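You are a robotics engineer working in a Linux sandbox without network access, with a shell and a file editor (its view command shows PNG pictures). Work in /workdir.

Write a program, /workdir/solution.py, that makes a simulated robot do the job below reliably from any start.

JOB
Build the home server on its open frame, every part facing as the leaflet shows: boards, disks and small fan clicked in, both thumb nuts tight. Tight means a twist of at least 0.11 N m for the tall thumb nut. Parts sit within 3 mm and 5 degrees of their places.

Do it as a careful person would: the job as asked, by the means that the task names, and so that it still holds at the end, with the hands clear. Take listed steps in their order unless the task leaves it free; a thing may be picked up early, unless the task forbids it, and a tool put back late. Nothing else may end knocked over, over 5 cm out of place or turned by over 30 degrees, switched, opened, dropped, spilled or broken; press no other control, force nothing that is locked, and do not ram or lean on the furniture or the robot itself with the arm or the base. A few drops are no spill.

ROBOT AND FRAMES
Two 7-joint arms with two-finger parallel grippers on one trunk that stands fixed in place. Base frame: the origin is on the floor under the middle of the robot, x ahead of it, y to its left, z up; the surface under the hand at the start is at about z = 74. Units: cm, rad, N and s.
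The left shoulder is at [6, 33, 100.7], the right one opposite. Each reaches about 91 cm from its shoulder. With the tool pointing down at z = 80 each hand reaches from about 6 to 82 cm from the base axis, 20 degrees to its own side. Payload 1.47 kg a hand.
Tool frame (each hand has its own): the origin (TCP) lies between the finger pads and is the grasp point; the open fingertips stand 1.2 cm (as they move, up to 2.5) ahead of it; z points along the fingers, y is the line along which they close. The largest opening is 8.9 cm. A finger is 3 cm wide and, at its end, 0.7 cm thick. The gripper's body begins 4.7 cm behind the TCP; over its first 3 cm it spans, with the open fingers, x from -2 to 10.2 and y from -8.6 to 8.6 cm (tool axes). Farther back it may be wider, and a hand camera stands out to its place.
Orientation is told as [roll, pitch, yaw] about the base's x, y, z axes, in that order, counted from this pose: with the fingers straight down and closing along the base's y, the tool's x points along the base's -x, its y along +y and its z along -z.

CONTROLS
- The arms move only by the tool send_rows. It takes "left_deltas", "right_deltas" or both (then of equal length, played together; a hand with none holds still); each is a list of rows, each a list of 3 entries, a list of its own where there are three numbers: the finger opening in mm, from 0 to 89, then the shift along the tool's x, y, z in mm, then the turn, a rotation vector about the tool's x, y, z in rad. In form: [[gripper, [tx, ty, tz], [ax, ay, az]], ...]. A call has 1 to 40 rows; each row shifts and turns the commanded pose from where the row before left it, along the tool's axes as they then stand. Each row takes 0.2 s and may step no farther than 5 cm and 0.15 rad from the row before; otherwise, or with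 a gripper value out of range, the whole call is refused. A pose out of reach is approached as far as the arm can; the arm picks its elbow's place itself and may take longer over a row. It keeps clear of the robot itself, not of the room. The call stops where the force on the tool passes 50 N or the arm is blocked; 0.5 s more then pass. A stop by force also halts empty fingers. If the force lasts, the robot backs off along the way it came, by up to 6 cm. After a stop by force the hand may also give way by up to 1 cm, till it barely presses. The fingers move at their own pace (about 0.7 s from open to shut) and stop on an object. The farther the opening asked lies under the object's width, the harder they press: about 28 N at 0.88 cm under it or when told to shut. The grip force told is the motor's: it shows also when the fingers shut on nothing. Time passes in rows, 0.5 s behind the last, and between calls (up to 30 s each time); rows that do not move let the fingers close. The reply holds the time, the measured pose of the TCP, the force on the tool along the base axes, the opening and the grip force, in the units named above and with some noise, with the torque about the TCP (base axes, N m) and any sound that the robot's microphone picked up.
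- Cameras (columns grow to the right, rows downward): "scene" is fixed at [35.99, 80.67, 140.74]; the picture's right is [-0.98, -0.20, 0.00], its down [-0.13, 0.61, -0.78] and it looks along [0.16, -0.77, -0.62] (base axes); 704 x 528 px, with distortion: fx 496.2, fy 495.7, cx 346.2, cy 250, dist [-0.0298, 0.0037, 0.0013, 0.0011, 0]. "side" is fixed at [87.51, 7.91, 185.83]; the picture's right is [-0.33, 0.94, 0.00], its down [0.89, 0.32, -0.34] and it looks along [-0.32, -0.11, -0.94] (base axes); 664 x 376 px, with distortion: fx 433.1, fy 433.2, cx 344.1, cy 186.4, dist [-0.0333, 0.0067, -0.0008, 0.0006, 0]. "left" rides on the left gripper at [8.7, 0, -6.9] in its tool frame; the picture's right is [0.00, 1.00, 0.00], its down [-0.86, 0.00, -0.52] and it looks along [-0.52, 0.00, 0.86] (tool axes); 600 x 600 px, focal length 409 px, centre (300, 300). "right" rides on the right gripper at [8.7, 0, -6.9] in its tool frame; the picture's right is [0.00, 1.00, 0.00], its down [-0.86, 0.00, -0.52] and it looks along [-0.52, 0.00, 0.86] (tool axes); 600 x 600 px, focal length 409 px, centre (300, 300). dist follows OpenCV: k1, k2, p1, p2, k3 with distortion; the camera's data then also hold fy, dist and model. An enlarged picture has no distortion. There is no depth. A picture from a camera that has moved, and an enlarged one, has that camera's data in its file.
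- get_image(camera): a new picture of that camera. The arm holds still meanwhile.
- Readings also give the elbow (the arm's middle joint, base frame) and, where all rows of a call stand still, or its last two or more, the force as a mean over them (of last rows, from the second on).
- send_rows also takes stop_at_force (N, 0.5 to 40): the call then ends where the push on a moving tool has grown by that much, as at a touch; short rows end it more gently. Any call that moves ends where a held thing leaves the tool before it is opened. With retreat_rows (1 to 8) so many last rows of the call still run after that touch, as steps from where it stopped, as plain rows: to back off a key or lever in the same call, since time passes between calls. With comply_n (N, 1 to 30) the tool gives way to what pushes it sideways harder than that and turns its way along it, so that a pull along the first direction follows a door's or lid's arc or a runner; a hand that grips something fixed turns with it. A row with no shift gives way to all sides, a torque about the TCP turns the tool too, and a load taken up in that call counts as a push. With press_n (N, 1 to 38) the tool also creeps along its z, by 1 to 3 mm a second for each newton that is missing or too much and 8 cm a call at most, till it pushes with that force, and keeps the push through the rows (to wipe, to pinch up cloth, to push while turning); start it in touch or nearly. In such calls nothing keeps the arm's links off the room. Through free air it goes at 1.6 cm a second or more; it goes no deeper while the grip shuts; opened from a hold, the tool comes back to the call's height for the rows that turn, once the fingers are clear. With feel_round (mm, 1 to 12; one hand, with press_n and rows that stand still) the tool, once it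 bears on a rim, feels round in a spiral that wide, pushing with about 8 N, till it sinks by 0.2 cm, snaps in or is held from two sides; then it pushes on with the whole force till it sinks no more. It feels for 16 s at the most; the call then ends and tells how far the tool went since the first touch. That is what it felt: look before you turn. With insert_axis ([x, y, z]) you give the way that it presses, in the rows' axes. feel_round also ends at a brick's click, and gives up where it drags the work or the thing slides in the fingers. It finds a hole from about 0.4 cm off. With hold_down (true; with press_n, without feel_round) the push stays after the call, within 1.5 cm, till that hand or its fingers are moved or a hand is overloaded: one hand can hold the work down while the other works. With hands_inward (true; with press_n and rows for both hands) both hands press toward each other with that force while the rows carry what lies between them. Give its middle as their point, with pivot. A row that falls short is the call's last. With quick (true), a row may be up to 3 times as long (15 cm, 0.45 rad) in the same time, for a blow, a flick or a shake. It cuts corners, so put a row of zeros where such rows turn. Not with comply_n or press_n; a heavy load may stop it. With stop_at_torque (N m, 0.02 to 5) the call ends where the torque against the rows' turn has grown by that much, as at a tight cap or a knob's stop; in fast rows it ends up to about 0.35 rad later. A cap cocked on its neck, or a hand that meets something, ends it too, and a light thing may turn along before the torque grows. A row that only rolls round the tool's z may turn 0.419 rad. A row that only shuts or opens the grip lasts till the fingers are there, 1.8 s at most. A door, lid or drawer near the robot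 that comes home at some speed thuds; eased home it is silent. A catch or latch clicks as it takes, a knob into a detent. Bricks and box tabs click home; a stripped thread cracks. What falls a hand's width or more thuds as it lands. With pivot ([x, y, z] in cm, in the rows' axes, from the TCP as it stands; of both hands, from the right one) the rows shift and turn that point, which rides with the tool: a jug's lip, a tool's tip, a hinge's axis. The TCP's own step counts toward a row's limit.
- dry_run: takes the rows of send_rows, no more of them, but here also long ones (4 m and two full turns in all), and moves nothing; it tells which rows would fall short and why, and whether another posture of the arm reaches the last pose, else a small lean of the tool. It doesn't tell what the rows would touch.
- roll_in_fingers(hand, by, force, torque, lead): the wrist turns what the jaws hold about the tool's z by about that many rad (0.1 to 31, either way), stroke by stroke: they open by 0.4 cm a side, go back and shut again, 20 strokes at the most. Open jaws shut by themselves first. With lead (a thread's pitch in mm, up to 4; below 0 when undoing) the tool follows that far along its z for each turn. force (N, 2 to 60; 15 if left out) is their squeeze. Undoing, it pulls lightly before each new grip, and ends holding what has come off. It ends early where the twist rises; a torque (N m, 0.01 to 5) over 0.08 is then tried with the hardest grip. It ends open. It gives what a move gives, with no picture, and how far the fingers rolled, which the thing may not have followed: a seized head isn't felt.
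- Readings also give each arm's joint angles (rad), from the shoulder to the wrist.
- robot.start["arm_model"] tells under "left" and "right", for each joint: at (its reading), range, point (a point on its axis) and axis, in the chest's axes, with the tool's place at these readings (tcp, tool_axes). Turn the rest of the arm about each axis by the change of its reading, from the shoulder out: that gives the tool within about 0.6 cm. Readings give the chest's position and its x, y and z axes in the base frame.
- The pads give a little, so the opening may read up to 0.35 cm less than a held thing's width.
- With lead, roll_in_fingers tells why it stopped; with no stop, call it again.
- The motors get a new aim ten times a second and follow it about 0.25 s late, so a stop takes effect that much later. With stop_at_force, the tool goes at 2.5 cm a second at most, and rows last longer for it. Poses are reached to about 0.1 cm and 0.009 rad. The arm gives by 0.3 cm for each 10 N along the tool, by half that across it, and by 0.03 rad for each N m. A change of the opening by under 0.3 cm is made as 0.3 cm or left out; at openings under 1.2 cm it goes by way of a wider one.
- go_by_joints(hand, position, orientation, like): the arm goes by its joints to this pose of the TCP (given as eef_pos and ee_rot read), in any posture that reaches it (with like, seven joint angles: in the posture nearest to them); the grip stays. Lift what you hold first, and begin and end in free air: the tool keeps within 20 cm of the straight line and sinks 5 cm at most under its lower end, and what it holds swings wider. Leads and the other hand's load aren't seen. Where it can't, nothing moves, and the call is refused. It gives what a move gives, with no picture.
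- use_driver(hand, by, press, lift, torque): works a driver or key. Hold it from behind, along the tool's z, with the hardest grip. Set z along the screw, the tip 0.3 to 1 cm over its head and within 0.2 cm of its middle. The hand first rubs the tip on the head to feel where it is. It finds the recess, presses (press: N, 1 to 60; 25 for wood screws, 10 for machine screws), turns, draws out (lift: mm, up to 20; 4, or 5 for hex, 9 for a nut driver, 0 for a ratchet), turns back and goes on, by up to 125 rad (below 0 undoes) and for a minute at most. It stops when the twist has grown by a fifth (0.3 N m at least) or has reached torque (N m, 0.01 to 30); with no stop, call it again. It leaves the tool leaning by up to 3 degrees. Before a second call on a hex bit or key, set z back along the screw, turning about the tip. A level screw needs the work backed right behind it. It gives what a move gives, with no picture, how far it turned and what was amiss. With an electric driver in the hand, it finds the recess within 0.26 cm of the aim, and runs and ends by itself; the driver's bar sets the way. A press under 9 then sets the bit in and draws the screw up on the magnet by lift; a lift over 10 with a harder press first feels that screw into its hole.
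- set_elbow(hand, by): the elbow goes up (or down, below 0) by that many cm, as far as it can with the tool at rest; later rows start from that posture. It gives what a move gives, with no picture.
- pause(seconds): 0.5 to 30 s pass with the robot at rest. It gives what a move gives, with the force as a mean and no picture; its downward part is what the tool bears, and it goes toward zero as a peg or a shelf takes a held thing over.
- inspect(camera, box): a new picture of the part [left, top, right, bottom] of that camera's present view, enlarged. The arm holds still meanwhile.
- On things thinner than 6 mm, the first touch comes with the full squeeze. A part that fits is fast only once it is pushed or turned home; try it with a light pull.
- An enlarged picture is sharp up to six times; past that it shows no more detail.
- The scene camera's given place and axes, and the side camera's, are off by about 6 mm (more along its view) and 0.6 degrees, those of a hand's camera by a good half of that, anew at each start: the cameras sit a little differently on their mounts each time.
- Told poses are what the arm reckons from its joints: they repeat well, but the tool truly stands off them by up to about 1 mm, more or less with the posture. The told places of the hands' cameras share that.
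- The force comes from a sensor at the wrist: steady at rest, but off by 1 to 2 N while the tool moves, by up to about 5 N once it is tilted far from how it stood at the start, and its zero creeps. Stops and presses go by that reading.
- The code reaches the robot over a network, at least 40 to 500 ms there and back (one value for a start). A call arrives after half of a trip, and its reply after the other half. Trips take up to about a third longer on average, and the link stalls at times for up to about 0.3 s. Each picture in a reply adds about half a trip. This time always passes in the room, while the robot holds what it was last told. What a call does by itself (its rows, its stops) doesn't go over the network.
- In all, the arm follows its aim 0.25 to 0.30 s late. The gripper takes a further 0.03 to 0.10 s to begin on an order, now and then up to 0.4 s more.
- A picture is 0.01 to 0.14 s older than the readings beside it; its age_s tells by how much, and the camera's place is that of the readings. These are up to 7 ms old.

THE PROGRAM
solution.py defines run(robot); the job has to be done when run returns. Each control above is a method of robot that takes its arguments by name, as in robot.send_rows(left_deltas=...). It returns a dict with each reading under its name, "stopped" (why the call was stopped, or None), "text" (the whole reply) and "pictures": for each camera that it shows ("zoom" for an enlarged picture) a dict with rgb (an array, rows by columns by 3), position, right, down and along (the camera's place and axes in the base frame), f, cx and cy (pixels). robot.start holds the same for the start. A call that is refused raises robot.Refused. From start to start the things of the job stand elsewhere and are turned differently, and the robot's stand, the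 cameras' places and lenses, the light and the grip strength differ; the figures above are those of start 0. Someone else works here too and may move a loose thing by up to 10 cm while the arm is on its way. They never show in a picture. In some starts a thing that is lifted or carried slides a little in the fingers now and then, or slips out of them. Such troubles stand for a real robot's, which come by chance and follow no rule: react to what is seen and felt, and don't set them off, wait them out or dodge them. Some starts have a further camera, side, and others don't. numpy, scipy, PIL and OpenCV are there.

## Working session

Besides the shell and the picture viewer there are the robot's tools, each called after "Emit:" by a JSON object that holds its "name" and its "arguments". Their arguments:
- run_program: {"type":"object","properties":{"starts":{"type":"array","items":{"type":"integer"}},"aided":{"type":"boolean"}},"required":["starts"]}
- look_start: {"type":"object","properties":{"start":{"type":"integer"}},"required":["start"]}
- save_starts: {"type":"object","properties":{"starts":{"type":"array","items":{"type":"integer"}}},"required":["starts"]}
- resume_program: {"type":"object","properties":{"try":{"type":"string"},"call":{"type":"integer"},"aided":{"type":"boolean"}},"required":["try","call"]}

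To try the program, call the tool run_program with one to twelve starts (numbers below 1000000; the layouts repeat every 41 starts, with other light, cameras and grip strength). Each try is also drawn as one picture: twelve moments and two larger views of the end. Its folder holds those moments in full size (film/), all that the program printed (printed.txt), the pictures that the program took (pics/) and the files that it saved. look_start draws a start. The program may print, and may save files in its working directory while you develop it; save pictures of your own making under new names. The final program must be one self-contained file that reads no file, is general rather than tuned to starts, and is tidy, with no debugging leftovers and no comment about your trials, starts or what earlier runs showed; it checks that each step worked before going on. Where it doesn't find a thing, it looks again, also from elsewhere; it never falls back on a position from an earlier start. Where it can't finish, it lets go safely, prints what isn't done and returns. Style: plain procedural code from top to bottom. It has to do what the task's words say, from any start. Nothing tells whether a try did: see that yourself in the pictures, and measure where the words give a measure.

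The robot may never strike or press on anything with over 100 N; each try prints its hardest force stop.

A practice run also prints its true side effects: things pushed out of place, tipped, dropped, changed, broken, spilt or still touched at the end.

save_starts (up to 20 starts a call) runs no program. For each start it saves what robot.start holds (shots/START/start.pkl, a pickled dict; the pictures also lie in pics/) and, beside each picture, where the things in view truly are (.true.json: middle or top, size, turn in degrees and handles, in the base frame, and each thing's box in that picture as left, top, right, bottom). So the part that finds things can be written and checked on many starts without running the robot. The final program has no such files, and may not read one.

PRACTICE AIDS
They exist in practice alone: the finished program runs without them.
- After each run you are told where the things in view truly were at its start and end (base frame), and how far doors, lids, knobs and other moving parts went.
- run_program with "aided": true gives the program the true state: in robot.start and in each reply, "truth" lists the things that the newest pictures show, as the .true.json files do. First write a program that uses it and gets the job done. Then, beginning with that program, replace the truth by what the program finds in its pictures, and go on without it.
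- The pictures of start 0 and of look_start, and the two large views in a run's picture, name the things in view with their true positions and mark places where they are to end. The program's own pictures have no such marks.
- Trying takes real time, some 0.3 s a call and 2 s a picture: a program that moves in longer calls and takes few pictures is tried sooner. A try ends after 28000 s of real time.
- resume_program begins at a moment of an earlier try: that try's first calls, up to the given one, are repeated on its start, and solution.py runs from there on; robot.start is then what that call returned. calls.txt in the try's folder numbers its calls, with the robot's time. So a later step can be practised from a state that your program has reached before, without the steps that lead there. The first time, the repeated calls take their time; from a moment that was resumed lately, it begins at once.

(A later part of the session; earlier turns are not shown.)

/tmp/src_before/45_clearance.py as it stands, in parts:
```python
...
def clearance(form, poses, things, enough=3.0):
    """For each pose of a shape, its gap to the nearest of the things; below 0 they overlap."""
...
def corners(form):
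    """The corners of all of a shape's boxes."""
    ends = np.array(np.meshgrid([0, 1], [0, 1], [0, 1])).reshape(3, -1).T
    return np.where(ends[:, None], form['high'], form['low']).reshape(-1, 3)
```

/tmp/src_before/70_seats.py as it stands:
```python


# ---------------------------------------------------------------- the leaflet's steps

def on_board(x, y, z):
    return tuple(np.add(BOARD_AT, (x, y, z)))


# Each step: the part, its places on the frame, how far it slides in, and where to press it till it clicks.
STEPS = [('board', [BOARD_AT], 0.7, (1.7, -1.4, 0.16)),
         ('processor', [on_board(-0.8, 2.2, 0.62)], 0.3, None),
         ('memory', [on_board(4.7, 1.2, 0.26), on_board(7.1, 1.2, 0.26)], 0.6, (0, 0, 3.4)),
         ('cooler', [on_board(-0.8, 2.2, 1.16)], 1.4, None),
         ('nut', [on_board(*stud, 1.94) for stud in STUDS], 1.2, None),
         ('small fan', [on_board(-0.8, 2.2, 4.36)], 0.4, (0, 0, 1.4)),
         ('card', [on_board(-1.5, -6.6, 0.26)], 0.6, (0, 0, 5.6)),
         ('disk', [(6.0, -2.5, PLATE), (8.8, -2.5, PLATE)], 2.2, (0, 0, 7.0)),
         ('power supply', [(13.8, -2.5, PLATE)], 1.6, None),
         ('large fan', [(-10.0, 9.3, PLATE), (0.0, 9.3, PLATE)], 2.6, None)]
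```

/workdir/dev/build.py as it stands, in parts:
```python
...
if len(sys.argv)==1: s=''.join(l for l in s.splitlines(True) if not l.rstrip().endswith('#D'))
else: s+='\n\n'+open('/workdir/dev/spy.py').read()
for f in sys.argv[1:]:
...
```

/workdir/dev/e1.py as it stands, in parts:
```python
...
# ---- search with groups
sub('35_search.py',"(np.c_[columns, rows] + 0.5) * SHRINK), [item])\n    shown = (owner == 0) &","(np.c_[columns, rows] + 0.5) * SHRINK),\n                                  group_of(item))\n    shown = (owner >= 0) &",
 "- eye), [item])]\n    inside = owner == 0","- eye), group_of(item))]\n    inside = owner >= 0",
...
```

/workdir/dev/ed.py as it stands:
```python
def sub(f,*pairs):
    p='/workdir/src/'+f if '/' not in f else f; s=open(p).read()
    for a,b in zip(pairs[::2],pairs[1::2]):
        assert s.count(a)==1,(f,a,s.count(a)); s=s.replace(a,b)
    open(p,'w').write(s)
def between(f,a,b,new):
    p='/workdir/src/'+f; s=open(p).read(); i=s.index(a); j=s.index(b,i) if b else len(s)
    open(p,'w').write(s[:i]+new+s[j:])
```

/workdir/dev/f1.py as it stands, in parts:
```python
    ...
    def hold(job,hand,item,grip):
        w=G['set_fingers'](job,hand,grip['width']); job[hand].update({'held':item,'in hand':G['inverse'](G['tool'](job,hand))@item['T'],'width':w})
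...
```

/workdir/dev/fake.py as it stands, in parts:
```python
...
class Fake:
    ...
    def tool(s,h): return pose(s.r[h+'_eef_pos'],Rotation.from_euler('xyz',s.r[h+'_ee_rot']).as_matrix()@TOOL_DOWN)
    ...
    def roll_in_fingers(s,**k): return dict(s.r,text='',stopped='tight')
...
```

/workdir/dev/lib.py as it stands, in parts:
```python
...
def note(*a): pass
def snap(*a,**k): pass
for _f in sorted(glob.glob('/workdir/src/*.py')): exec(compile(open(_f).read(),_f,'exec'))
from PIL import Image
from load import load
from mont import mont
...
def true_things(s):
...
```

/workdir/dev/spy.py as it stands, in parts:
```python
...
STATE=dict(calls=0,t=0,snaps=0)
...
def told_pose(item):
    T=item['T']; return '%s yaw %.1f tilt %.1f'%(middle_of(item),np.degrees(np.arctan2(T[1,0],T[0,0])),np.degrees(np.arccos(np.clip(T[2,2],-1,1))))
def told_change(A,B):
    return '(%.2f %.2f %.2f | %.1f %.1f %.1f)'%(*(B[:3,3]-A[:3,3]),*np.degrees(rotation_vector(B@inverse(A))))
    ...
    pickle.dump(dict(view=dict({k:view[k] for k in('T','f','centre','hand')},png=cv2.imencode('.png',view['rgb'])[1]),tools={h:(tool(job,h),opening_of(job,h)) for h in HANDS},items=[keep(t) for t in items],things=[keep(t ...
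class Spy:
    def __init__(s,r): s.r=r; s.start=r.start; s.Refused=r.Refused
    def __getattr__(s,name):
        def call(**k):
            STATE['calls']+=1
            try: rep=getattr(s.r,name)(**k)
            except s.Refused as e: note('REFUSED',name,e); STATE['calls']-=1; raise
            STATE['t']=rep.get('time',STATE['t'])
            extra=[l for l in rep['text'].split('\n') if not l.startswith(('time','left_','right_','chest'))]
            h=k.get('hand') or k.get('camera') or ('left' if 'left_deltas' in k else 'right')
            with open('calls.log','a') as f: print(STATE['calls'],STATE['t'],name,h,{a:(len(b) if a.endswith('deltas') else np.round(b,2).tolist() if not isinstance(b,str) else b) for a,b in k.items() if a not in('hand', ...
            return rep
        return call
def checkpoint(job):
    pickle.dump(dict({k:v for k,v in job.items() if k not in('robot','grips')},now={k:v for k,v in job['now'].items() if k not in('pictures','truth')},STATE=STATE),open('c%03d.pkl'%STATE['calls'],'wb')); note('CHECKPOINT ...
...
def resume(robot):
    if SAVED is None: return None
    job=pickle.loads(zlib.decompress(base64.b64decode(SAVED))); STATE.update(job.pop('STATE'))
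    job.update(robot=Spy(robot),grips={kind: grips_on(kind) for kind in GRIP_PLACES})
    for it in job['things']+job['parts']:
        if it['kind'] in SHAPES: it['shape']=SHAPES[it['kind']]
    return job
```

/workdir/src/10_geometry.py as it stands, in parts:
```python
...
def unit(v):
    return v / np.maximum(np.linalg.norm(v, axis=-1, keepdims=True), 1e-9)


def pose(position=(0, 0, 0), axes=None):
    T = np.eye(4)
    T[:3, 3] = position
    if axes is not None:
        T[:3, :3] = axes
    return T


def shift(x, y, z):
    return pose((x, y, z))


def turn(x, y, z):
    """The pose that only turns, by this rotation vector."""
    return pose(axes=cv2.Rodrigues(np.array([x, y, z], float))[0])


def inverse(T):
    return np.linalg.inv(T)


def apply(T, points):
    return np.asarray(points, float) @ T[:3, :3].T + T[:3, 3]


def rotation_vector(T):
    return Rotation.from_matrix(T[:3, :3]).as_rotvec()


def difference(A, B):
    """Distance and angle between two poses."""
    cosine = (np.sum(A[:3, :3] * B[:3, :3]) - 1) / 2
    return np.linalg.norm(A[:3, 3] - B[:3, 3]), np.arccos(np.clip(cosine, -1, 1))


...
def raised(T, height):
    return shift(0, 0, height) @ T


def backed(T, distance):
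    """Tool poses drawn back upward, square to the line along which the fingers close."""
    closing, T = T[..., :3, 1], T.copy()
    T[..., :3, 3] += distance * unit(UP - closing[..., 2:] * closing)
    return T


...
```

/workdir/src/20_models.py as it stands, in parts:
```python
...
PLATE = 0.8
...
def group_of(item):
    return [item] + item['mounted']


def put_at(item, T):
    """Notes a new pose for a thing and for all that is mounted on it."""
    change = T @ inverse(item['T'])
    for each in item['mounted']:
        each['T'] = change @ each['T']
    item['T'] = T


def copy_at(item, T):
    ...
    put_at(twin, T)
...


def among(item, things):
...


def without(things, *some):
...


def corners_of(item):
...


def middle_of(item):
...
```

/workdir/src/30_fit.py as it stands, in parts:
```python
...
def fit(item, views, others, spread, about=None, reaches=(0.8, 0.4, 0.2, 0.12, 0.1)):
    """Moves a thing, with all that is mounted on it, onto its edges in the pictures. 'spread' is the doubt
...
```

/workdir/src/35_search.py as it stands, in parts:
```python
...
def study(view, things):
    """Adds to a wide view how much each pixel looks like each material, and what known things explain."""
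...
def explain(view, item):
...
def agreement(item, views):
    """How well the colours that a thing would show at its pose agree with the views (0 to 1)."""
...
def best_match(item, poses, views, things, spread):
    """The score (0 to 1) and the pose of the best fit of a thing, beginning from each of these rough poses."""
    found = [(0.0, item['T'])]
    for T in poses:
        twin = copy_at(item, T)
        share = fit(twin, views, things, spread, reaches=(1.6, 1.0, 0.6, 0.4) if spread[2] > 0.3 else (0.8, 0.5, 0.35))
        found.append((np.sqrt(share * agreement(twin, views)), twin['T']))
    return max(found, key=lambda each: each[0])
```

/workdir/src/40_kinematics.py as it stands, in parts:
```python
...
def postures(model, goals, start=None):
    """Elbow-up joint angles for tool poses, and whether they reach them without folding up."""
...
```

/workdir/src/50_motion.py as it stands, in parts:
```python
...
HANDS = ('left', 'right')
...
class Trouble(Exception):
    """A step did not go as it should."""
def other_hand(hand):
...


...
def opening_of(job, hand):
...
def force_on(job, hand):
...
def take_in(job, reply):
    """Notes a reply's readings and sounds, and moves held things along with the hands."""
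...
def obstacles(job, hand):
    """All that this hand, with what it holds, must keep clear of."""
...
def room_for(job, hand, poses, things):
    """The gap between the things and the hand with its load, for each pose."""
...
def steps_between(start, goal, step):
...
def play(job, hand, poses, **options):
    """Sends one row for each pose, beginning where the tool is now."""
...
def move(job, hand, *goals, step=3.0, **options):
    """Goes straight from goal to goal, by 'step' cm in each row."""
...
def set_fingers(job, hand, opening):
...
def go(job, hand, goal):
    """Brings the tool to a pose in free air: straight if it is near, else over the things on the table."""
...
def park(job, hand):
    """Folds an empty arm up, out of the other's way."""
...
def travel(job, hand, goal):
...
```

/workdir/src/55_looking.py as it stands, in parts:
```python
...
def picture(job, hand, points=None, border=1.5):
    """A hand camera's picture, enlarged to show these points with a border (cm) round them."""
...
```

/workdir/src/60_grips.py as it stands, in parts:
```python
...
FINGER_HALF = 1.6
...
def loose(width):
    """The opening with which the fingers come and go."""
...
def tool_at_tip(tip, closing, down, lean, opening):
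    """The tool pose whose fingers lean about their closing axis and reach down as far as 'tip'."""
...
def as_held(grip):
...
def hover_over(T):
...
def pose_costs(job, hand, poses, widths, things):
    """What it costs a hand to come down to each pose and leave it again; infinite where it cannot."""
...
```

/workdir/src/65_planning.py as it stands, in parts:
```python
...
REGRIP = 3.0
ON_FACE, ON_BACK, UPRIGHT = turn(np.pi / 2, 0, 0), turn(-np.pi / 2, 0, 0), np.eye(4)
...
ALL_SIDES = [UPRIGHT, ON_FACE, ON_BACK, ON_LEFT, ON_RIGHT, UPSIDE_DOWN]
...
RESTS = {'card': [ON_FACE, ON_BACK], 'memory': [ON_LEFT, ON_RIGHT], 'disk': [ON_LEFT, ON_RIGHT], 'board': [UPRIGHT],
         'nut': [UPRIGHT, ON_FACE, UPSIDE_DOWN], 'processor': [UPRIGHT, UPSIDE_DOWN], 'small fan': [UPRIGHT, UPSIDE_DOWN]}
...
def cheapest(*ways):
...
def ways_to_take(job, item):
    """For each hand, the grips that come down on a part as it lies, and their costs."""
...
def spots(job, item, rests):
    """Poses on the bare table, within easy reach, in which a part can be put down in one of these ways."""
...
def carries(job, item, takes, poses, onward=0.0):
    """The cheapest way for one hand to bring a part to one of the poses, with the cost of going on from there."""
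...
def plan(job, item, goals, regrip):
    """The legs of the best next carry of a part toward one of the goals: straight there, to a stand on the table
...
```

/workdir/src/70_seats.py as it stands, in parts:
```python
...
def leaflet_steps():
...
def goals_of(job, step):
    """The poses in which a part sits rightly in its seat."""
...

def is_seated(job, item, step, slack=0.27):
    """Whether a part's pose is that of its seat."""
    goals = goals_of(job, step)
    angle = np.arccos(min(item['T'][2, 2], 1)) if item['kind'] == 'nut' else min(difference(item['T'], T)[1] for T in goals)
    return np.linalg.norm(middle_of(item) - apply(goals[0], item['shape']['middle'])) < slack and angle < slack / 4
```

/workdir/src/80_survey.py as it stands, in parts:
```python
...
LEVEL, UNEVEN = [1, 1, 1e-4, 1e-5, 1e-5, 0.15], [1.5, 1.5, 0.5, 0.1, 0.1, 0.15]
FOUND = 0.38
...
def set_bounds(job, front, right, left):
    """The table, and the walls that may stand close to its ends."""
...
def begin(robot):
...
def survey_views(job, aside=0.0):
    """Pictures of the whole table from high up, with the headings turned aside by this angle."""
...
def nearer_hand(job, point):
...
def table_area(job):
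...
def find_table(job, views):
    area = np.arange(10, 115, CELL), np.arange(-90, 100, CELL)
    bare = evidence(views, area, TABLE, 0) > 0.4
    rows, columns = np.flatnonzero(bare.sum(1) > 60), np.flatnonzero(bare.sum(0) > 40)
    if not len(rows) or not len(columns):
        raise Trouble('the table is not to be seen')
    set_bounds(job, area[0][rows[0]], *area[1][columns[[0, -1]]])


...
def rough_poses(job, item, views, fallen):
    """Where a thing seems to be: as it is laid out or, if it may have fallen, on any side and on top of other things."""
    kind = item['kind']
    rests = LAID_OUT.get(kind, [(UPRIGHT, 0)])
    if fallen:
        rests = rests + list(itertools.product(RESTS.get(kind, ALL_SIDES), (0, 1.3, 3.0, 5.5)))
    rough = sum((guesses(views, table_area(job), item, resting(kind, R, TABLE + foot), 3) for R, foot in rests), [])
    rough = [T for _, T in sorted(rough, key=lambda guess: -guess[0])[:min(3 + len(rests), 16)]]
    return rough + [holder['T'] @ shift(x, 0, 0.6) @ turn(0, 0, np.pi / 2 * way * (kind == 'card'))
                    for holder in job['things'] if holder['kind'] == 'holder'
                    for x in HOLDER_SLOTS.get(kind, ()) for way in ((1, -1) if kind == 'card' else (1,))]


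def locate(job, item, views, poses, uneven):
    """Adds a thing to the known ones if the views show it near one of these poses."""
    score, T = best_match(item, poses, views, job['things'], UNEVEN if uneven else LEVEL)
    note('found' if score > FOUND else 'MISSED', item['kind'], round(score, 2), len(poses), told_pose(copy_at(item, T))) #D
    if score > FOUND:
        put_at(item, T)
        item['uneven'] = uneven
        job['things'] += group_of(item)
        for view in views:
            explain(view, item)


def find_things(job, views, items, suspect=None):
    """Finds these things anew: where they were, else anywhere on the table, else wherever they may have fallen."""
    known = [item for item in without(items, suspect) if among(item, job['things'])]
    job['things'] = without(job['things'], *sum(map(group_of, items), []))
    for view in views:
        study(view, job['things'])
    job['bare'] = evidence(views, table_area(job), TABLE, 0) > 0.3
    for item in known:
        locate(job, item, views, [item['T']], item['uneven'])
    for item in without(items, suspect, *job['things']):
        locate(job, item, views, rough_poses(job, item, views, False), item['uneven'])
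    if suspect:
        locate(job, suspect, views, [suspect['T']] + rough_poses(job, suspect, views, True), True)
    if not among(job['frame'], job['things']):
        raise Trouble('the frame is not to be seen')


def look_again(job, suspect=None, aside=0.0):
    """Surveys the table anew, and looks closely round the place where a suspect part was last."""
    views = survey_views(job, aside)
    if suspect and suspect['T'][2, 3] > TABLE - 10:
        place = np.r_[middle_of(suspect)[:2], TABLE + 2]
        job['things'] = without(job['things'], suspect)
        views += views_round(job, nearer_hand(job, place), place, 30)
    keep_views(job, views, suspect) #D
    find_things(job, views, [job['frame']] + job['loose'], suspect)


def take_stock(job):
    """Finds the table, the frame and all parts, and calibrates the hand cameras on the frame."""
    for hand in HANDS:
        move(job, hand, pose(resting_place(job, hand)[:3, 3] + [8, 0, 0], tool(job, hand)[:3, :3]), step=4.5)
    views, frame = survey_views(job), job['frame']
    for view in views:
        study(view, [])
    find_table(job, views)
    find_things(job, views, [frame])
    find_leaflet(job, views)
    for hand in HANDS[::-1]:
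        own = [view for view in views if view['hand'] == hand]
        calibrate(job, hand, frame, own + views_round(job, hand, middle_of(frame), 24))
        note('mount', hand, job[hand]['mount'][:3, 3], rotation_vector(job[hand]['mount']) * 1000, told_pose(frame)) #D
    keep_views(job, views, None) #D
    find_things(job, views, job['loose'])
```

```bash
cd /workdir/dev && cat > ../src/85_handling.py <<'EOF'


# ---------------------------------------------------------------- picking up and putting down

HELD_FAST, SLID = [0.15, 0.05, 0.03, 0.005, 0.008, 0.008], [0.5, 0.05, 0.6, 0.01, 0.15, 0.01]
SEEN = 0.45


def level_nut(item):
    """Turns a lying nut about its own axis till its y points up, as its grips are laid out that way."""
    if item['kind'] == 'nut' and abs(item['T'][2, 2]) < 0.7:
        item['T'] = item['T'] @ turn(0, 0, -np.arctan2(item['T'][2, 0], item['T'][2, 1]))


def look_closely(job, hand, item, spread):
    """Fits a thing anew from where the hand is."""
    view, before = picture(job, hand, corners_of(item), 2.5), item['T']
    tries = []
    for x, y in [(0, 0), (0.7, 0), (-0.7, 0), (0, 0.7), (0, -0.7)]:
        put_at(item, shift(x, y, 0) @ before)
        tries.append((fit(item, [view], job['things'], spread) - 0.1 * bool(tries), item['T']))
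        if tries[-1][0] > 0.7:
            break
    share, T = max(tries, key=lambda each: each[0])
    put_at(item, T) #D
    note('see', item['kind'], round(share, 2), item['seen'], len(tries), told_pose(item), 'moved', told_change(before, item['T'])) #D
    snap(job, 'see ' + item['kind'], view, [item]) #D
    put_at(item, T if share >= SEEN else before)
    if share < SEEN:
        raise Trouble('the %s is not where it was' % item['kind'])


def look_in_hand(job, hand, view):
    """Finds how the held part sits in the fingers, where it may have slid."""
    item, here = job[hand]['held'], tool(job, hand)
    before, points = item['T'], corners_of(item)
    share = fit(item, [view], job['things'], HELD_FAST, here, (0.4, 0.2, 0.12, 0.1))
    note('in hand', item['kind'], round(share, 2), item['seen'], told_change(inverse(here) @ before, inverse(here) @ item['T']), opening_of(job, hand)) #D
    if item['seen'] >= 12 and (share < 0.6 or np.abs(corners_of(item) - points).max() > 0.3):
        slid = copy_at(item, before)
        better = fit(slid, [view], without(job['things'], item), SLID, here, (1.2, 0.8, 0.4, 0.2, 0.12, 0.1))
        note('  SLID?', round(better, 2), slid['seen'], told_change(inverse(here) @ before, inverse(here) @ slid['T'])) #D
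        if better > share + 0.05:
            item['T'] = slid['T']
    job[hand]['in hand'] = inverse(here) @ item['T']


def trim(job, hand, goal):
    """Takes out what a move has left between the tool and its goal."""
    for _ in range(2):
        distance, angle = difference(tool(job, hand), goal)
        if distance + 6 * angle > 0.09:
            move(job, hand, goal, step=0.5, stop_at_force=8)


def take_hold(job, hand, item, grip, *approach):
    """Brings the open fingers round a part and shuts them, which centres it between the pads."""
    goal, held = item['T'] @ grip['T'], as_held(grip)
    if not move(job, hand, *approach, goal, step=0.4, stop_at_force=6)['stopped']:
        trim(job, hand, goal)
    elif difference(tool(job, hand), goal)[0] < 0.35:
        move(job, hand, raised(tool(job, hand), 0.06))
        put_at(item, raised(item['T'], tool(job, hand)[2, 3] - goal[2, 3]))
    else:
        raise Trouble('the fingers touched something on their way to the %s' % item['kind'])
    width = set_fingers(job, hand, max(held['width'] - 1.5, 0))
    note('grip', item['kind'], grip['width'], width) #D
    if not held['width'] - 0.45 < width < grip['width'] + 0.3:
        raise Trouble('the fingers did not shut properly on the %s' % item['kind'])
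    error = inverse(tool(job, hand)) @ item['T'] @ grip['T']
    in_hand = shift(error[0, 3], 0, error[2, 3]) @ turn(0, rotation_vector(error)[1], 0) @ inverse(held['T'])
    job[hand].update({'held': item, 'in hand': in_hand, 'width': min(width, held['width'] + 0.1)})


def grasp(job, hand, item, grip):
    """Comes down over a resting thing, looks at it and takes hold of it."""
    if not among(item, job['things']):
        raise Trouble('the %s is not to be seen' % item['kind'])
    travel(job, hand, hover_over(item['T'] @ grip['T']))
    look_closely(job, hand, item, [0.7, 0.7, 0.1, 0.015, 0.015, 0.12] if item['uneven'] else [0.7, 0.7, 0.01, 0.006, 0.006, 0.12])
    level_nut(item)
    item['taken from'] = item['T']
    set_fingers(job, hand, loose(grip['width']))
    take_hold(job, hand, item, grip, backed(item['T'] @ grip['T'], 3.5))


def pick_up(job, hand, item, grip):
    grasp(job, hand, item, grip)
    if as_held(grip) is grip:
        view = picture(job, hand, corners_of(item))
        look_in_hand(job, hand, view)
        snap(job, 'hold ' + item['kind'], view, [item]) #D
    here = tool(job, hand)
    play(job, hand, steps_between(here, raised(here, 2.5), 0.4) + steps_between(raised(here, 2.5), raised(here, 7.0), 1.2))


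def bring(job, hand, T):
    """Carries the held part to this pose in free air."""
    travel(job, hand, T @ inverse(job[hand]['in hand']))


def open_up(job, hand):
    job[hand]['held'] = None
    set_fingers(job, hand, loose(job[hand]['width'] + 0.1))


def withdraw(job, hand):
    """Draws the hand back to where it can look at what it has left."""
    here = tool(job, hand)
    play(job, hand, steps_between(here, backed(here, 3.0), 0.6) + steps_between(backed(here, 3.0), hover_over(here), 1.5))


def put_down(job, hand, T):
    item = job[hand]['held']
    bring(job, hand, raised(T, 3.0))
    look_in_hand(job, hand, picture(job, hand, corners_of(item)))
    goal = T @ inverse(job[hand]['in hand'])
    if not move(job, hand, raised(goal, 2.5), raised(goal, 0.6), step=0.5, stop_at_force=5)['stopped']:
        move(job, hand, raised(goal, -1.0), step=0.1, stop_at_force=3)
    note('down', item['kind'], told_change(T, item['T']), force_on(job, hand)) #D
    open_up(job, hand)
    withdraw(job, hand)
    item.update(T=raised(item['T'], T[2, 3] - item['T'][2, 3]), uneven=False)


def hand_over(job, giver, T, grip):
    """The other hand takes the held part in mid-air, with this grip."""
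    item, taker = job[giver]['held'], other_hand(giver)
    bring(job, giver, T)
    look_in_hand(job, giver, picture(job, giver, corners_of(item)))
    go(job, taker, item['T'] @ grip['T'] @ shift(0, 0, -12))
    set_fingers(job, taker, loose(grip['width']))
    for back in (8, 4.5):
        move(job, taker, item['T'] @ grip['T'] @ shift(0, 0, -back), step=0.5, stop_at_force=5)
        look_closely(job, taker, item, [0.3, 0.3, 0.3, 0.03, 0.03, 0.03])
        job[giver]['in hand'] = inverse(tool(job, giver)) @ item['T']
    take_hold(job, taker, item, grip, item['T'] @ grip['T'] @ shift(0, 0, -3.5))
    open_up(job, giver)
    move(job, giver, tool(job, giver) @ shift(0, 0, -10), step=1.0)


def free_hands(job):
    """Draws both hands out of where they are, and puts down what they hold."""
    for hand in sorted(HANDS, key=lambda each: bool(job[each]['held'])):
        item = job[hand]['held']
        if not item and opening_of(job, hand) > job[hand]['asked'] + 0.2:
            set_fingers(job, hand, loose(opening_of(job, hand)))
        if room_for(job, hand, [tool(job, hand)], obstacles(job, hand))[0] < 2.0:
            withdraw(job, hand)
        if item:
            places = [item['taken from']] + spots(job, item, [UPRIGHT] + RESTS.get(item['kind'], ALL_SIDES[1:]))
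            grip = dict(T=inverse(job[hand]['in hand']), width=job[hand]['width'])
            legs = carries(job, item, {hand: ([grip], np.zeros(1))}, places, 3.0 * (np.arange(len(places)) > 0))[1]
            put_down(job, hand, legs[0][2] if legs else places[0])
EOF
cat > ../src/87_fitting.py <<'EOF'


# ---------------------------------------------------------------- fitting a part in

NUT_TORQUE = 0.16
UPRIGHT_REACH = 69.5


def look_at_server(job, view, seat):
    frame = job['frame']
    before = frame['T']
    share = fit(frame, [view], job['things'], [0.3, 0.3, 1e-4, 1e-5, 1e-5, 0.02], before @ seat, (0.6, 0.3, 0.15, 0.1))
    note('server', round(share, 2), frame['seen'], told_change(before @ seat, frame['T'] @ seat)) #D
    if share < SEEN:
        put_at(frame, before)
        if frame['seen'] >= 30:
            raise Trouble('the frame is not where it was')


def look_at_seat(job, hand, seat):
    """Finds the held part and the server in the same picture."""
    item = job[hand]['held']
    view = picture(job, hand, np.vstack([corners_of(item), apply(job['frame']['T'] @ seat, corners(item['shape']))]), 4.0)
    look_in_hand(job, hand, view)
    snap(job, 'seat ' + item['kind'], view, [item] + group_of(job['frame'])) #D
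    look_at_server(job, view, seat)


def press(job, hand, force, **options):
    """Pushes straight down with this force."""
    here = tool(job, hand)
    return play(job, hand, [here] * 4, press_n=force, insert_axis=list(-here[2, :3]), **options)


def lower_in(job, hand, step, seat):
    """Lines the held part up over its seat and lowers it into it, feeling for the way in if it meets a rim."""
    item, frame, slide = job[hand]['held'], job['frame'], step['slide']

    def over(height):
        return raised(frame['T'] @ seat, height) @ inverse(job[hand]['in hand'])

    def height():
        return (middle_of(item) - apply(frame['T'] @ seat, item['shape']['middle']))[2]

    def told(name): note(name, told_change(np.eye(4), inverse(frame['T'] @ seat) @ item['T']), force_on(job, hand), job['clicks']) #D
    bring(job, hand, raised(frame['T'] @ seat, slide + 3.0))
    for _ in range(3):
        look_at_seat(job, hand, seat)
        move(job, hand, over(slide + 2.0), over(slide + 0.5), step=0.5, stop_at_force=6)
        look_at_seat(job, hand, seat)
        trim(job, hand, over(slide + 0.5))
        move(job, hand, over(-0.6), step=0.12, stop_at_force=5)
        told('touch') #D
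        if height() > max(step['rim'], slide - 0.3) or item['kind'] == 'processor' and height() > step['rim']:
            press(job, hand, 8, feel_round=4)
            told('felt') #D
        for _ in range(0 if item['kind'] == 'nut' else 4):
            before = height()
            press(job, hand, 10, comply_n=2)
            told('pushed') #D
            if before - height() < 0.1 or job['clicks']:
                break
        if height() < step['rim'] + 0.08 or job['clicks']:
            return
        move(job, hand, raised(tool(job, hand), slide + 1.0), over(slide + 3.0), step=0.6)
    raise Trouble('the %s does not go into its place' % item['kind'])


def pressing_pose(job, hand, item, point):
    """The tool pose in which the shut fingers bear on this point of a part."""
    poses, axes = [], item['T'][:3, :3]
    for way, lean in itertools.product([1, -1], np.radians([0, -15, 15, -30, 30, -45, 45])):
        for closing in way * axes.T[[1] if item['kind'] == 'board' else [0, 1]]:
            T = tool_at_tip(apply(item['T'], point), closing, -axes[:, 2], lean, 0)
            edge = np.sign(lean) * FINGER_HALF * np.cos(lean) * (1 - abs(lean) / 0.78) * np.cross(closing, -axes[:, 2])
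            poses.append(shift(*edge) @ T)
    poses = np.array(poses)
    costs = pose_costs(job, hand, raised(poses, 0.1), np.zeros(len(poses)), without(job['things'], item))
    costs += [0.3 * difference(T, tool(job, hand))[1] for T in poses]
    if not np.isfinite(costs.min()):
        raise Trouble('the %s cannot be pressed' % item['kind'])
    return poses[costs.argmin()]


def click_in(job, hand, item, point):
    """Presses a part with the shut fingers, harder and harder, till it is heard to click."""
    goal = pressing_pose(job, hand, item, point)
    set_fingers(job, hand, 0)
    go(job, hand, raised(goal, 2.5))
    move(job, hand, raised(goal, 0.9), step=0.5, stop_at_force=5)
    trim(job, hand, raised(goal, 0.9))
    move(job, hand, raised(goal, -0.5), step=0.15, stop_at_force=4)
    note('tip', told_change(goal, tool(job, hand)), force_on(job, hand), goal[:3, 2]) #D
    if not -0.4 < (tool(job, hand) - goal)[2, 3] < 0.55:
        raise Trouble('the %s does not sit as it should' % item['kind'])
    for force in (12, 22, 30, 38, 38):
        if not job['clicks']:
            press(job, hand, force, comply_n=2)
            note('pressed', force, told_change(goal, tool(job, hand)), force_on(job, hand), job['clicks']) #D
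    if not job['clicks']:
        move(job, hand, raised(tool(job, hand), -1.8), step=0.1, stop_at_force=7)
        note('SHOVED', told_change(goal, tool(job, hand)), force_on(job, hand), job['clicks']) #D
    withdraw(job, hand)
    if not job['clicks']:
        raise Trouble('the %s did not click' % item['kind'])


def screw_down(job, hand):
    """Turns the held nut till it is tight."""
    job[hand]['held'] = None
    for _ in range(3):
        reply = take_in(job, job['robot'].roll_in_fingers(hand=hand, by=25, force=20, torque=NUT_TORQUE, lead=1.0))
        job[hand]['asked'] = opening_of(job, hand)
        note('rolled', reply.get('fingers rolled'), reply['stopped']) #D
        if reply['stopped']:
            break
    if 'torque' not in str(reply['stopped']):
        raise Trouble('the nut did not come tight')


def check_seat(job, hand, item, step):
    """Looks whether a part that was let go sits in its seat."""
    view = picture(job, hand, corners_of(item), 4.0)
    look_at_server(job, view, step['seat'])
    item['T'] = nearest_goal(job, item, step)
    before = item['T'] #D
    share = fit(item, [view], job['things'], [0.05, 0.05, 0.2, 0.02, 0.02, 0.02], reaches=(0.4, 0.2, 0.1))
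    note('SEATED', item['kind'], round(share, 2), item['seen'], told_change(before, item['T'])) #D
    snap(job, 'in ' + item['kind'], view, [item]) #D
    if item['seen'] >= 12 and (share < SEEN or not is_seated(job, item, step)):
        raise Trouble('the %s does not sit as it should' % item['kind'])


def pull_frame(job, point):
    """Slides the frame a little toward the nearer arm, if that cannot reach straight down at this point."""
    frame, toward = job['frame'], (job[nearer_hand(job, point)]['model']['points'][0] - point) * [1, 1, 0]
    if np.linalg.norm(toward) < UPRIGHT_REACH:
        return
    pull = unit(toward) * min(np.linalg.norm(toward) - UPRIGHT_REACH + 1.0, 4.3)
    legs = cheapest(*[(cost + abs(np.cross(frame['T'][:3, :3] @ grip['T'][:3, 3], unit(pull))[2]), [(hand, grip)])
                      for hand, takes in ways_to_take(job, frame).items() for grip, cost in zip(*takes)])[1]
    for hand, grip in legs:
        note('PULL', hand, pull, grip['T'][:3, 3], grip['T'][:3, 2], grip['width']) #D
        grasp(job, hand, frame, grip)
        job[hand]['held'] = None
        move(job, hand, pose(pull) @ tool(job, hand), step=0.2, stop_at_force=25)
        note('pulled', force_on(job, hand)) #D
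        put_at(frame, pose(pull) @ frame['T'])
        open_up(job, hand)
        withdraw(job, hand)
        look_again(job)
EOF
cat > ../src/90_run.py <<'EOF'


# ---------------------------------------------------------------- the job

ATTEMPTS = 6


def fetch(job, item, step):
    """Gets a part into a hand that can fit it in. Returns that hand and the part's pose on the frame."""
    for leg in range(5):
        level_nut(item)
        goals = goals_of(job, step)
        (hand, grip, T), *further = plan(job, item, goals, REGRIP * (1 + leg))
        pick_up(job, hand, item, grip)
        for taker, grip, goal in further:
            hand_over(job, hand, T, grip)
            hand, T = taker, goal
        if among(T, goals):
            return hand, inverse(job['frame']['T']) @ T
        put_down(job, hand, T)
    raise Trouble('the %s cannot be brought to its place' % item['kind'])


def fit_nut(job, item, step):
    """A nut that stands on its stud already is not lifted off again."""
    pull_frame(job, goals_of(job, step)[0][:3, 3])
    if is_seated(job, item, step, 0.7):
        hand, grip, _ = plan(job, item, goals_of(job, step), np.inf)[0]
        grasp(job, hand, item, grip)
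    else:
        hand, seat = fetch(job, item, step)
        lower_in(job, hand, step, seat)
    screw_down(job, hand)
    withdraw(job, hand)
    check_seat(job, hand, item, step)


def fit_part(job, item, step):
    hand, seat = fetch(job, item, step)
    lower_in(job, hand, step, seat)
    open_up(job, hand)
    withdraw(job, hand)
    item['T'] = job['frame']['T'] @ seat
    if not step['point']:
        check_seat(job, hand, item, step)
    elif not job['clicks']:
        click_in(job, hand, item, step['point'])


def mount(job, step):
    """Does one step of the leaflet. After a mishap it frees the hands, finds all things anew and begins again."""
    kind, job['clicks'] = step['kind'], 0
    item = max((each for each in job['loose'] if each['kind'] == kind), key=lambda each: among(each, job['things']))
    for attempt in range(ATTEMPTS):
        try:
            if attempt:
                free_hands(job)
                if step['point'] and job['clicks']:
                    break
                look_again(job, item, 0.4 * (attempt - 1) * (-1) ** attempt)
            if not among(item, job['things']):
                raise Trouble('the %s is not to be seen' % kind)
            if kind == 'nut':
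                fit_nut(job, item, step)
            elif step['point'] or not is_seated(job, item, step):
                fit_part(job, item, step)
            break
        except (Trouble, job['robot'].Refused) as trouble:
            print('Mishap: %s.' % trouble)
            note('TROUBLE', kind, trouble) #D
    else:
        raise Trouble('the %s could not be fitted' % kind)
    item['T'] = nearest_goal(job, item, step)
    job['frame']['mounted'].append(item)
    job['loose'], job['things'] = without(job['loose'], item), without(job['things'], item) + [item]


def run(robot):
    job, steps = begin(robot), leaflet_steps()
    try:
        take_stock(job)
        while steps:
            mount(job, steps[0])
            steps.pop(0)
    except (Trouble, robot.Refused) as trouble:
        print('Stopped, as %s.' % trouble)
    try:
        free_hands(job)
        for hand in HANDS:
            park(job, hand)
    except (Trouble, robot.Refused) as trouble:
        print('The hands are not clear, as %s.' % trouble)
    print('Not done: %s.' % ', '.join(step['kind'] for step in steps) if steps else 'The server is built.')
EOF
cat > e2.py <<'EOF'
from ed import *
sub('35_search.py','''        found.append((np.sqrt(share * agreement(twin, views)), twin['T']))
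''','''        if clearance(item['shape'], twin['T'], [each for each in things if each['kind'] == item['kind']])[0] > -0.25:
            found.append((np.sqrt(share * agreement(twin, views)), twin['T']))
''')
between('70_seats.py','def is_seated',None,'''def nearest_goal(job, item, step):
    return min(goals_of(job, step), key=lambda T: difference(item['T'], T)[1])


def is_seated(job, item, step, slack=0.33):
    goal = nearest_goal(job, item, step)
    angle = np.arccos(min(item['T'][2, 2], 1)) if item['kind'] == 'nut' else difference(item['T'], goal)[1]
    return np.linalg.norm(middle_of(item) - apply(goal, item['shape']['middle'])) < slack and angle < slack / 4
''')
between('80_survey.py','def locate','def find_things','''def locate(job, item, views, poses, fallen=False):
    """Adds a thing to the known ones if the views show it near one of these poses, rather level than askew."""
    score, T = best_match(item, poses, views, job['things'], UNEVEN if item['uneven'] else LEVEL)
    if fallen and not item['uneven']:
        askew = best_match(item, poses, views, job['things'], UNEVEN)
        if askew[0] > max(score + 0.06, FOUND):
            (score, T), item['uneven'] = askew, True
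    note('found' if score > FOUND else 'MISSED', item['kind'], round(score, 2), len(poses), told_pose(copy_at(item, T)), item['uneven']) #D
    if score > FOUND:
        put_at(item, T)
        job['things'] += group_of(item)
        for view in views:
            explain(view, item)


''')
sub('80_survey.py',"[item['T']], item['uneven'])","[item['T']])","views, False), item['uneven'])","views, False))",
 '''        locate(job, suspect, views, [suspect['T']] + rough_poses(job, suspect, views, True), True)
''','''        seated = [suspect['T']] if clearance(suspect['shape'], suspect['T'], job['things'])[0] < 0.2 else []
        locate(job, suspect, views, seated + rough_poses(job, suspect, views, True), True)
''',"(0, 1.3, 3.0, 5.5)","(0, PLATE, 1.8, 3.5, 6.0)",
 '''    views, frame = survey_views(job), job['frame']
    for view in views:
        study(view, [])
    find_table(job, views)
    find_things(job, views, [frame])
''','''    views, frame = [], job['frame']
    for aside in (0, 0.4, -0.4):
        if not among(frame, job['things']):
            views += survey_views(job, aside)
            for view in views:
                study(view, [])
            find_table(job, views)
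            find_things(job, views, [frame])
    if not among(frame, job['things']):
        raise Trouble('the frame is not to be seen')
''','''    if not among(job['frame'], job['things']):
        raise Trouble('the frame is not to be seen')


def look_again''','''

def look_again''',"    find_things(job, views, [job['frame']] + job['loose'], suspect)\n",'''    find_things(job, views, [job['frame']] + job['loose'], suspect)
    if not among(job['frame'], job['things']):
        raise Trouble('the frame is not to be seen')
''','''    if not len(rows) or not len(columns):
        raise Trouble('the table is not to be seen')
    set_bounds(''','''    if len(rows) and len(columns):
        set_bounds(''')
sub('/workdir/dev/spy.py',"for it in job['things']+job['parts']:","for it in job['things']+job['loose']:","class Spy:",'''def keep_views(job,views,suspect):
    keep=lambda t:dict(kind=t['kind'],T=t['T'])
    V=[dict({k:v[k] for k in('T','f','centre','hand')},png=cv2.imencode('.png',v['rgb'])[1],hands=v['hands']) for v in views]
    pickle.dump(dict(views=V,job={k:v for k,v in job.items() if k not in('robot','grips','now')},suspect=suspect),open('w%03d.pkl'%STATE['calls'],'wb'))
class Spy:''')
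sub('/workdir/dev/lib.py',"def snap(*a,**k): pass\n","def snap(*a,**k): pass\ndef keep_views(*a): pass\n_s=open('/workdir/dev/spy.py').read(); exec(_s[_s.index('def told_pose'):_s.index('def snap')])\n")
EOF
python3 e2.py && cat > x2.py <<'EOF'
def run(robot):
    job=resume(robot)
    try:
        if job is None:
            job=begin(Spy(robot)); job['steps']=leaflet_steps(); take_stock(job)
        while job['steps']:
            checkpoint(job); mount(job,job['steps'][0]); job['steps'].pop(0)
    except Trouble as e: print('Stopped',e); note('STOPPED',e)
    free_hands(job)
    for h in HANDS: park(job,h)
    print('left:',[s['kind'] for s in job['steps']])
EOF
cat > p1.py <<'EOF'
from lib import *
from fake import Fake
def offline_job(s):
    job=begin(Fake(s)); W=true_things(s)
    fr=job['frame']=[w for w in W if w['kind']=='frame'][0]
    x0=min(middle_of(w)[0] for w in W)
    set_bounds(job,max(x0-5,fr['T'][0,3]-26),-70,75); rows,cols=table_area(job)
    job['bare']=(rows[:,None]>job['table'][0])&(np.abs(cols)<55)[None]
    for w in W:
        if w['kind']=='board': w['T'][2,3]=max(w['T'][2,3],74)
        if w['kind']=='card' and w['T'][2,2]<.5: w['T'][2,3]=74.72
    job['things']=W; job['loose']=[w for w in W if w is not fr]; return job,fr
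def route_of(job,item,step):
    out=''
    for leg in range(5):
        level_nut(item); goals=goals_of(job,step)
        try: legs=plan(job,item,goals,REGRIP*(1+leg))
        except Trouble: return out+':FAIL'
        out+=':'
        for hand,grip,T in legs:
            l1=np.degrees(np.arccos(-(item['T']@grip['T'])[2,2]*.99999)); l2=np.degrees(np.arccos(-(T@as_held(grip)['T'])[2,2]*.99999))
            out+=f"{hand[0].upper()}{'t' if grip.get('then') else ''}"+(f"{l1:.0f}/{l2:.0f}" if max(l1,l2)>3 else '')
            item['T']=T
        if among(T,goals): return out
    return out+':LONG'
if __name__=='__main__':
  for s in map(int,sys.argv[1:]):
    job,fr=offline_job(s); out=f'{s:2d}'; t0=time.time()
    for step in leaflet_steps():
        item=[w for w in job['loose'] if w['kind']==step['kind']][0]; job['loose']=without(job['loose'],item)
        out+=' '+step['kind'][:3]
        if step['kind']=='nut':
            p=goals_of(job,step)[0][:3,3]; out+='[%.1f]'%np.linalg.norm((job[nearer_hand(job,p)]['model']['points'][0]-p)[:2])
        out+=route_of(job,item,step); item['T']=goals_of(job,step)[0]
    print(out,round(time.time()-t0),flush=True)
EOF
(python3 p1.py $(seq 0 14) > /tmp/a.txt 2>&1 &) ; python3 p1.py $(seq 15 29) > /tmp/b.txt 2>&1; sleep 20; cat /tmp/a.txt /tmp/b.txt
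```

```text
 0 boa:L pro:R mem:L mem:R coo:L15/15 nut[58.9]:R30/60:L nut[66.8]:L30/60:L sma:R15/15 car:R30/60:L45/45 dis:R15/15 dis:R15/15 pow:R15/15 lar:R15/15 lar:R15/15 14
 1 boa:L pro:L mem:L mem:L coo:L nut[51.3]:R30/60:L nut[59.5]:L45/45:L sma:L15/15 car:R30/60:L45/45 dis:R dis:R pow:R lar:L30/30 lar:R15/15 13
 2 boa:L pro:L mem:R mem:R coo:L nut[64.8]:L30/60:L nut[72.3]:L30/60:L:L:L:L:LONG sma:L15/15 car:R30/60:R45/45 dis:R dis:R pow:R15/15 lar:R30/30 lar:R15/15 48
 3 boa:L pro:L mem:L mem:L coo:R30/30 nut[45.1]:L45/45:L nut[53.3]:L30/60:L sma:L15/15 car:R:L30/60:L45/45 dis:L dis:L15/15 pow:L15/15 lar:R15/15 lar:R 20
 4 boa:L pro:L mem:L mem:L coo:L nut[61.2]:L45/45:L nut[69.8]:L30/60:L sma:L15/15 car:R30/60:L45/45 dis:L15/15 dis:R15/15 pow:Rt30/0:L lar:L30/30 lar:R15/15:L15/15 15
 5 boa:L pro:R mem:L mem:L coo:R15/15 nut[46.7]:R30/60:L nut[54.3]:R30/60:R sma:L15/15 car:R30/60:L45/45 dis:L15/15 dis:R15/15 pow:R15/15 lar:L15/15 lar:R 15
 6 boa:L pro:L mem:L mem:L coo:L15/15 nut[51.0]:L45/45:L nut[59.2]:L15/15:L30/60:L sma:L15/15 car:L45/45:R45/45 dis:L dis:L15/15 pow:R lar:L15/15 lar:R30/30 19
 7 boa:L pro:R mem:L mem:L coo:L15/15 nut[46.8]:L30/60:R nut[54.5]:L30/60:R sma:L15/15 car:R30/60:L45/45 dis:L15/15 dis:R15/15 pow:R lar:R15/15 lar:R 13
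 8 boa:L pro:FAIL mem:L mem:L coo:L15/15 nut[62.5]:L30/60:L nut[54.9]:L15/15:R30/60:L sma:R15/15 car:R:R30/60:L45/45 dis:L dis:L15/15 pow:L lar:R lar:R 18
 9 boa:L pro:L mem:L mem:L coo:R15/15 nut[55.8]:L30/60:L nut[63.8]:L:L30/60:L sma:L15/15 car:R15/15:R30/60:L45/45 dis:R dis:R pow:R lar:L45/45 lar:R15/15 18
10 boa:L pro:L mem:L mem:L coo:L nut[62.2]:R45/45:L nut[70.2]:L30/60:L sma:L15/15 car:R30/60:L:R45/45 dis:R15/15 dis:R pow:Rt42/0 lar:R:L15/15 lar:R45/45 24
11 boa:L pro:FAIL mem:L mem:L coo:L15/15 nut[45.5]:L45/45:L nut[53.8]:L30/60:L sma:R15/15 car:R30/60:L45/45 dis:L dis:L pow:R15/15 lar:L lar:R15/15 15
12 boa:L pro:L mem:L mem:L coo:L15/15 nut[48.5]:L45/45:L nut[43.6]:L45/45:L sma:L15/15 car:R30/60:L45/45 dis:R dis:R pow:L60/60 lar:R lar:R 18
15 boa:L pro:L mem:L mem:L coo:L15/15 nut[48.4]:L30/60:L nut[56.3]:R30/60:L sma:L15/15 car:R:R30/60:L45/45 dis:R15/15 dis:R15/15 pow:R45/45 lar:L15/15 lar:R30/30 17
16 boa:L pro:L mem:R mem:R coo:L nut[64.0]:L30/60:L nut[72.4]:R30/60:L:L:L:L:LONG sma:L15/15 car:R30/60:L45/45 dis:R dis:R pow:R lar:R45/45 lar:R30/30 48
17 boa:L pro:R mem:L15/15 mem:R coo:R15/15 nut[56.5]:L30/60:L nut[63.5]:L30/60:L sma:L15/15 car:R15/15:L30/60:R45/45 dis:R15/15 dis:R15/15 pow:R lar:R15/15 lar:R15/15 17
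18 boa:L15/15 pro:L mem:R mem:R coo:L nut[57.3]:L30/30:L30/60:L nut[65.5]:L30/60:L sma:L15/15 car:R15/15:R30/60:L45/45 dis:R dis:R pow:R45/45 lar:L30/30 lar:R30/30 17
19 boa:L pro:L mem:L mem:L coo:L15/15 nut[54.0]:L30/60:L nut[62.2]:L30/30:L45/45:L sma:L15/15 car:R30/60:L45/45 dis:R dis:R pow:R lar:L45/45 lar:R30/30 14
20 boa:L15/15 pro:R mem:L mem:R coo:R nut[65.5]:L45/45:R nut[57.5]:R30/60:L sma:L15/15 car:R dis:R15/15 dis:R15/15 pow:R15/15 lar:R lar:R 12
21 boa:L pro:R mem:L mem:L coo:R15/15 nut[48.9]:R30/60:R nut[57.0]:L30/60:L sma:L15/15 car:R15/15:R30/60:L45/45 dis:L15/15 dis:R15/15 pow:R lar:R30/30 lar:R15/15 14
22 boa:L pro:L mem:L mem:L coo:L15/15 nut[54.1]:R30/60:L nut[56.4]:L45/45:L sma:L15/15 car:R30/60:R45/45 dis:L dis:L15/15 pow:R45/45 lar:R lar:R 9
23 boa:L pro:L mem:R mem:R coo:L nut[56.1]:L30/60:L nut[64.2]:L30/60:L sma:L15/15 car:R:L30/60:R45/45 dis:R dis:R pow:R30/30:R lar:R45/45 lar:R30/30 15
24 boa:L pro:R mem:R15/15 mem:R coo:R nut[50.7]:R30/60:R nut[57.8]:R30/60:R sma:L30/30 car:R60/30:L45/45 dis:R15/15 dis:R15/15 pow:L45/45 lar:R lar:R 15
25 boa:L pro:R mem:L mem:L coo:R15/15 nut[50.1]:R:R30/60:R nut[57.5]:R30/60:R sma:L30/30 car:R30/60:L45/45 dis:R15/15 dis:R15/15 pow:R lar:R lar:R 20
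26 boa:L pro:L mem:L mem:L coo:R15/15 nut[53.7]:L30/60:L nut[61.6]:L30/60:L sma:L15/15 car:R30/60:L45/45 dis:R dis:R pow:Rt24/0 lar:L30/30 lar:R30/30 15
27 boa:L pro:R mem:L mem:L coo:L nut[51.4]:L45/45:R nut[59.1]:R30/60:L sma:L15/15 car:R:L30/60:R45/45 dis:R15/15 dis:R15/15 pow:R15/15 lar:L15/15 lar:R30/30 17
28 boa:L pro:L mem:L mem:L coo:L nut[63.0]:L30/60:L nut[56.2]:R30/60:L sma:L15/15 car:L dis:L15/15 dis:L15/15 pow:L15/15 lar:R lar:R 13
29 boa:L15/15 pro:R mem:L mem:L coo:L nut[55.8]:L:R30/60:L nut[63.8]:R30/60:L sma:L15/15 car:R30/60:L45/45 dis:R dis:R pow:R15/15 lar:L15/15 lar:R30/30 16
```

```bash
cd /workdir/dev && tail -2 /tmp/a.txt; cat > t20.py <<'EOF'
from p1 import *
for s in (8,11):
    job,fr=offline_job(s); it=[w for w in job['loose'] if w['kind']=='processor'][0]; print(it['T'][:3,3])
    for h in HANDS:
        G=[g for g in job['grips']['processor'] if g['down'][2]<0]; P=np.array([it['T']@g['T'] for g in G])
        for path in (P,raised(P,8)):
            q,ok=postures(job[h]['model'],path); print(h,q,ok)
EOF
python3 t20.py
```

```text
13 boa:L pro:L mem:R15/15 mem:R coo:L nut[64.8]:L:R30/60:L nut[72.6]:R30/60:L:L:L:L:LONG sma:L15/15 car:R dis:R dis:R pow:R lar:R:L15/15 lar:R30/30 44
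14 boa:L15/15 pro:L mem:L mem:L coo:L nut[61.2]:L30/60:L nut[69.7]:R30/60:L sma:L15/15 car:R30/60:L45/45 dis:R dis:R pow:R15/15 lar:R:L15/15 lar:R15/15:L15/15 17
[37.9   36.6   74.945]
left [[-0.113 -0.067 -0.     2.782  0.     0.426  0.201]
 [ 0.255 -0.071 -0.382  2.782 -0.064  0.427 -2.894]
 [-0.113 -0.067  0.     2.782  0.     0.426  1.772]
 [-0.113 -0.067 -0.     2.782  0.     0.426 -1.37 ]] [False False False False]
left [[-0.113 -0.329  0.     2.722 -0.     0.748  0.201]
 [ 0.009 -0.331 -0.127  2.721 -0.06   0.749 -2.894]
 [-0.113 -0.329  0.     2.722 -0.     0.748  1.772]
 [-0.113 -0.329 -0.     2.722 -0.     0.748 -1.37 ]] [ True  True  True  True]
right [[ 1.141  1.232 -0.     0.667  0.     1.189  0.827]
 [ 1.141  1.232 -0.     0.667  0.     1.189 -2.315]
 [ 1.141  1.232 -0.     0.667  0.     1.189 -0.744]
 [ 1.141  1.232 -0.     0.667  0.     1.189  2.398]] [False False False False]
right [[ 1.141  1.117 -0.     0.663  0.     1.295  0.827]
 [ 1.141  1.117 -0.     0.663  0.     1.295 -2.315]
 [ 1.141  1.117 -0.     0.663  0.     1.295 -0.744]
 [ 1.141  1.117 -0.     0.663  0.     1.295  2.398]] [False False False False]
[34.3   39.4   74.945]
left [[-0.223 -0.162  0.     2.886 -0.     0.417 -0.24 ]
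 [-0.246 -0.162  0.026  2.886  0.01   0.417  2.894]
 [-0.223 -0.162  0.     2.886 -0.     0.417  1.331]
 [-0.223 -0.162  0.     2.886 -0.     0.417 -1.811]] [False False False False]
left [[-0.223 -0.452  0.     2.819 -0.     0.775 -0.24 ]
 [-0.237 -0.452  0.015  2.819  0.009  0.775  2.894]
 [-0.223 -0.452  0.     2.819 -0.     0.775  1.331]
 [-0.223 -0.452  0.     2.819 -0.     0.775 -1.811]] [False False False False]
right [[ 1.198  1.237 -0.001  0.663  0.001  1.166  1.215]
 [ 1.198  1.237 -0.001  0.663  0.001  1.166 -1.926]
 [ 1.198  1.237 -0.001  0.663  0.001  1.166 -0.356]
 [ 1.198  1.237 -0.001  0.663  0.001  1.166  2.786]] [False False False False]
right [[ 1.198  1.126 -0.001  0.655  0.001  1.271  1.215]
 [ 1.198  1.126 -0.001  0.655  0.001  1.271 -1.926]
 [ 1.198  1.126 -0.001  0.655  0.001  1.271 -0.356]
 [ 1.198  1.126 -0.001  0.655  0.001  1.271  2.786]] [False False False False]
```

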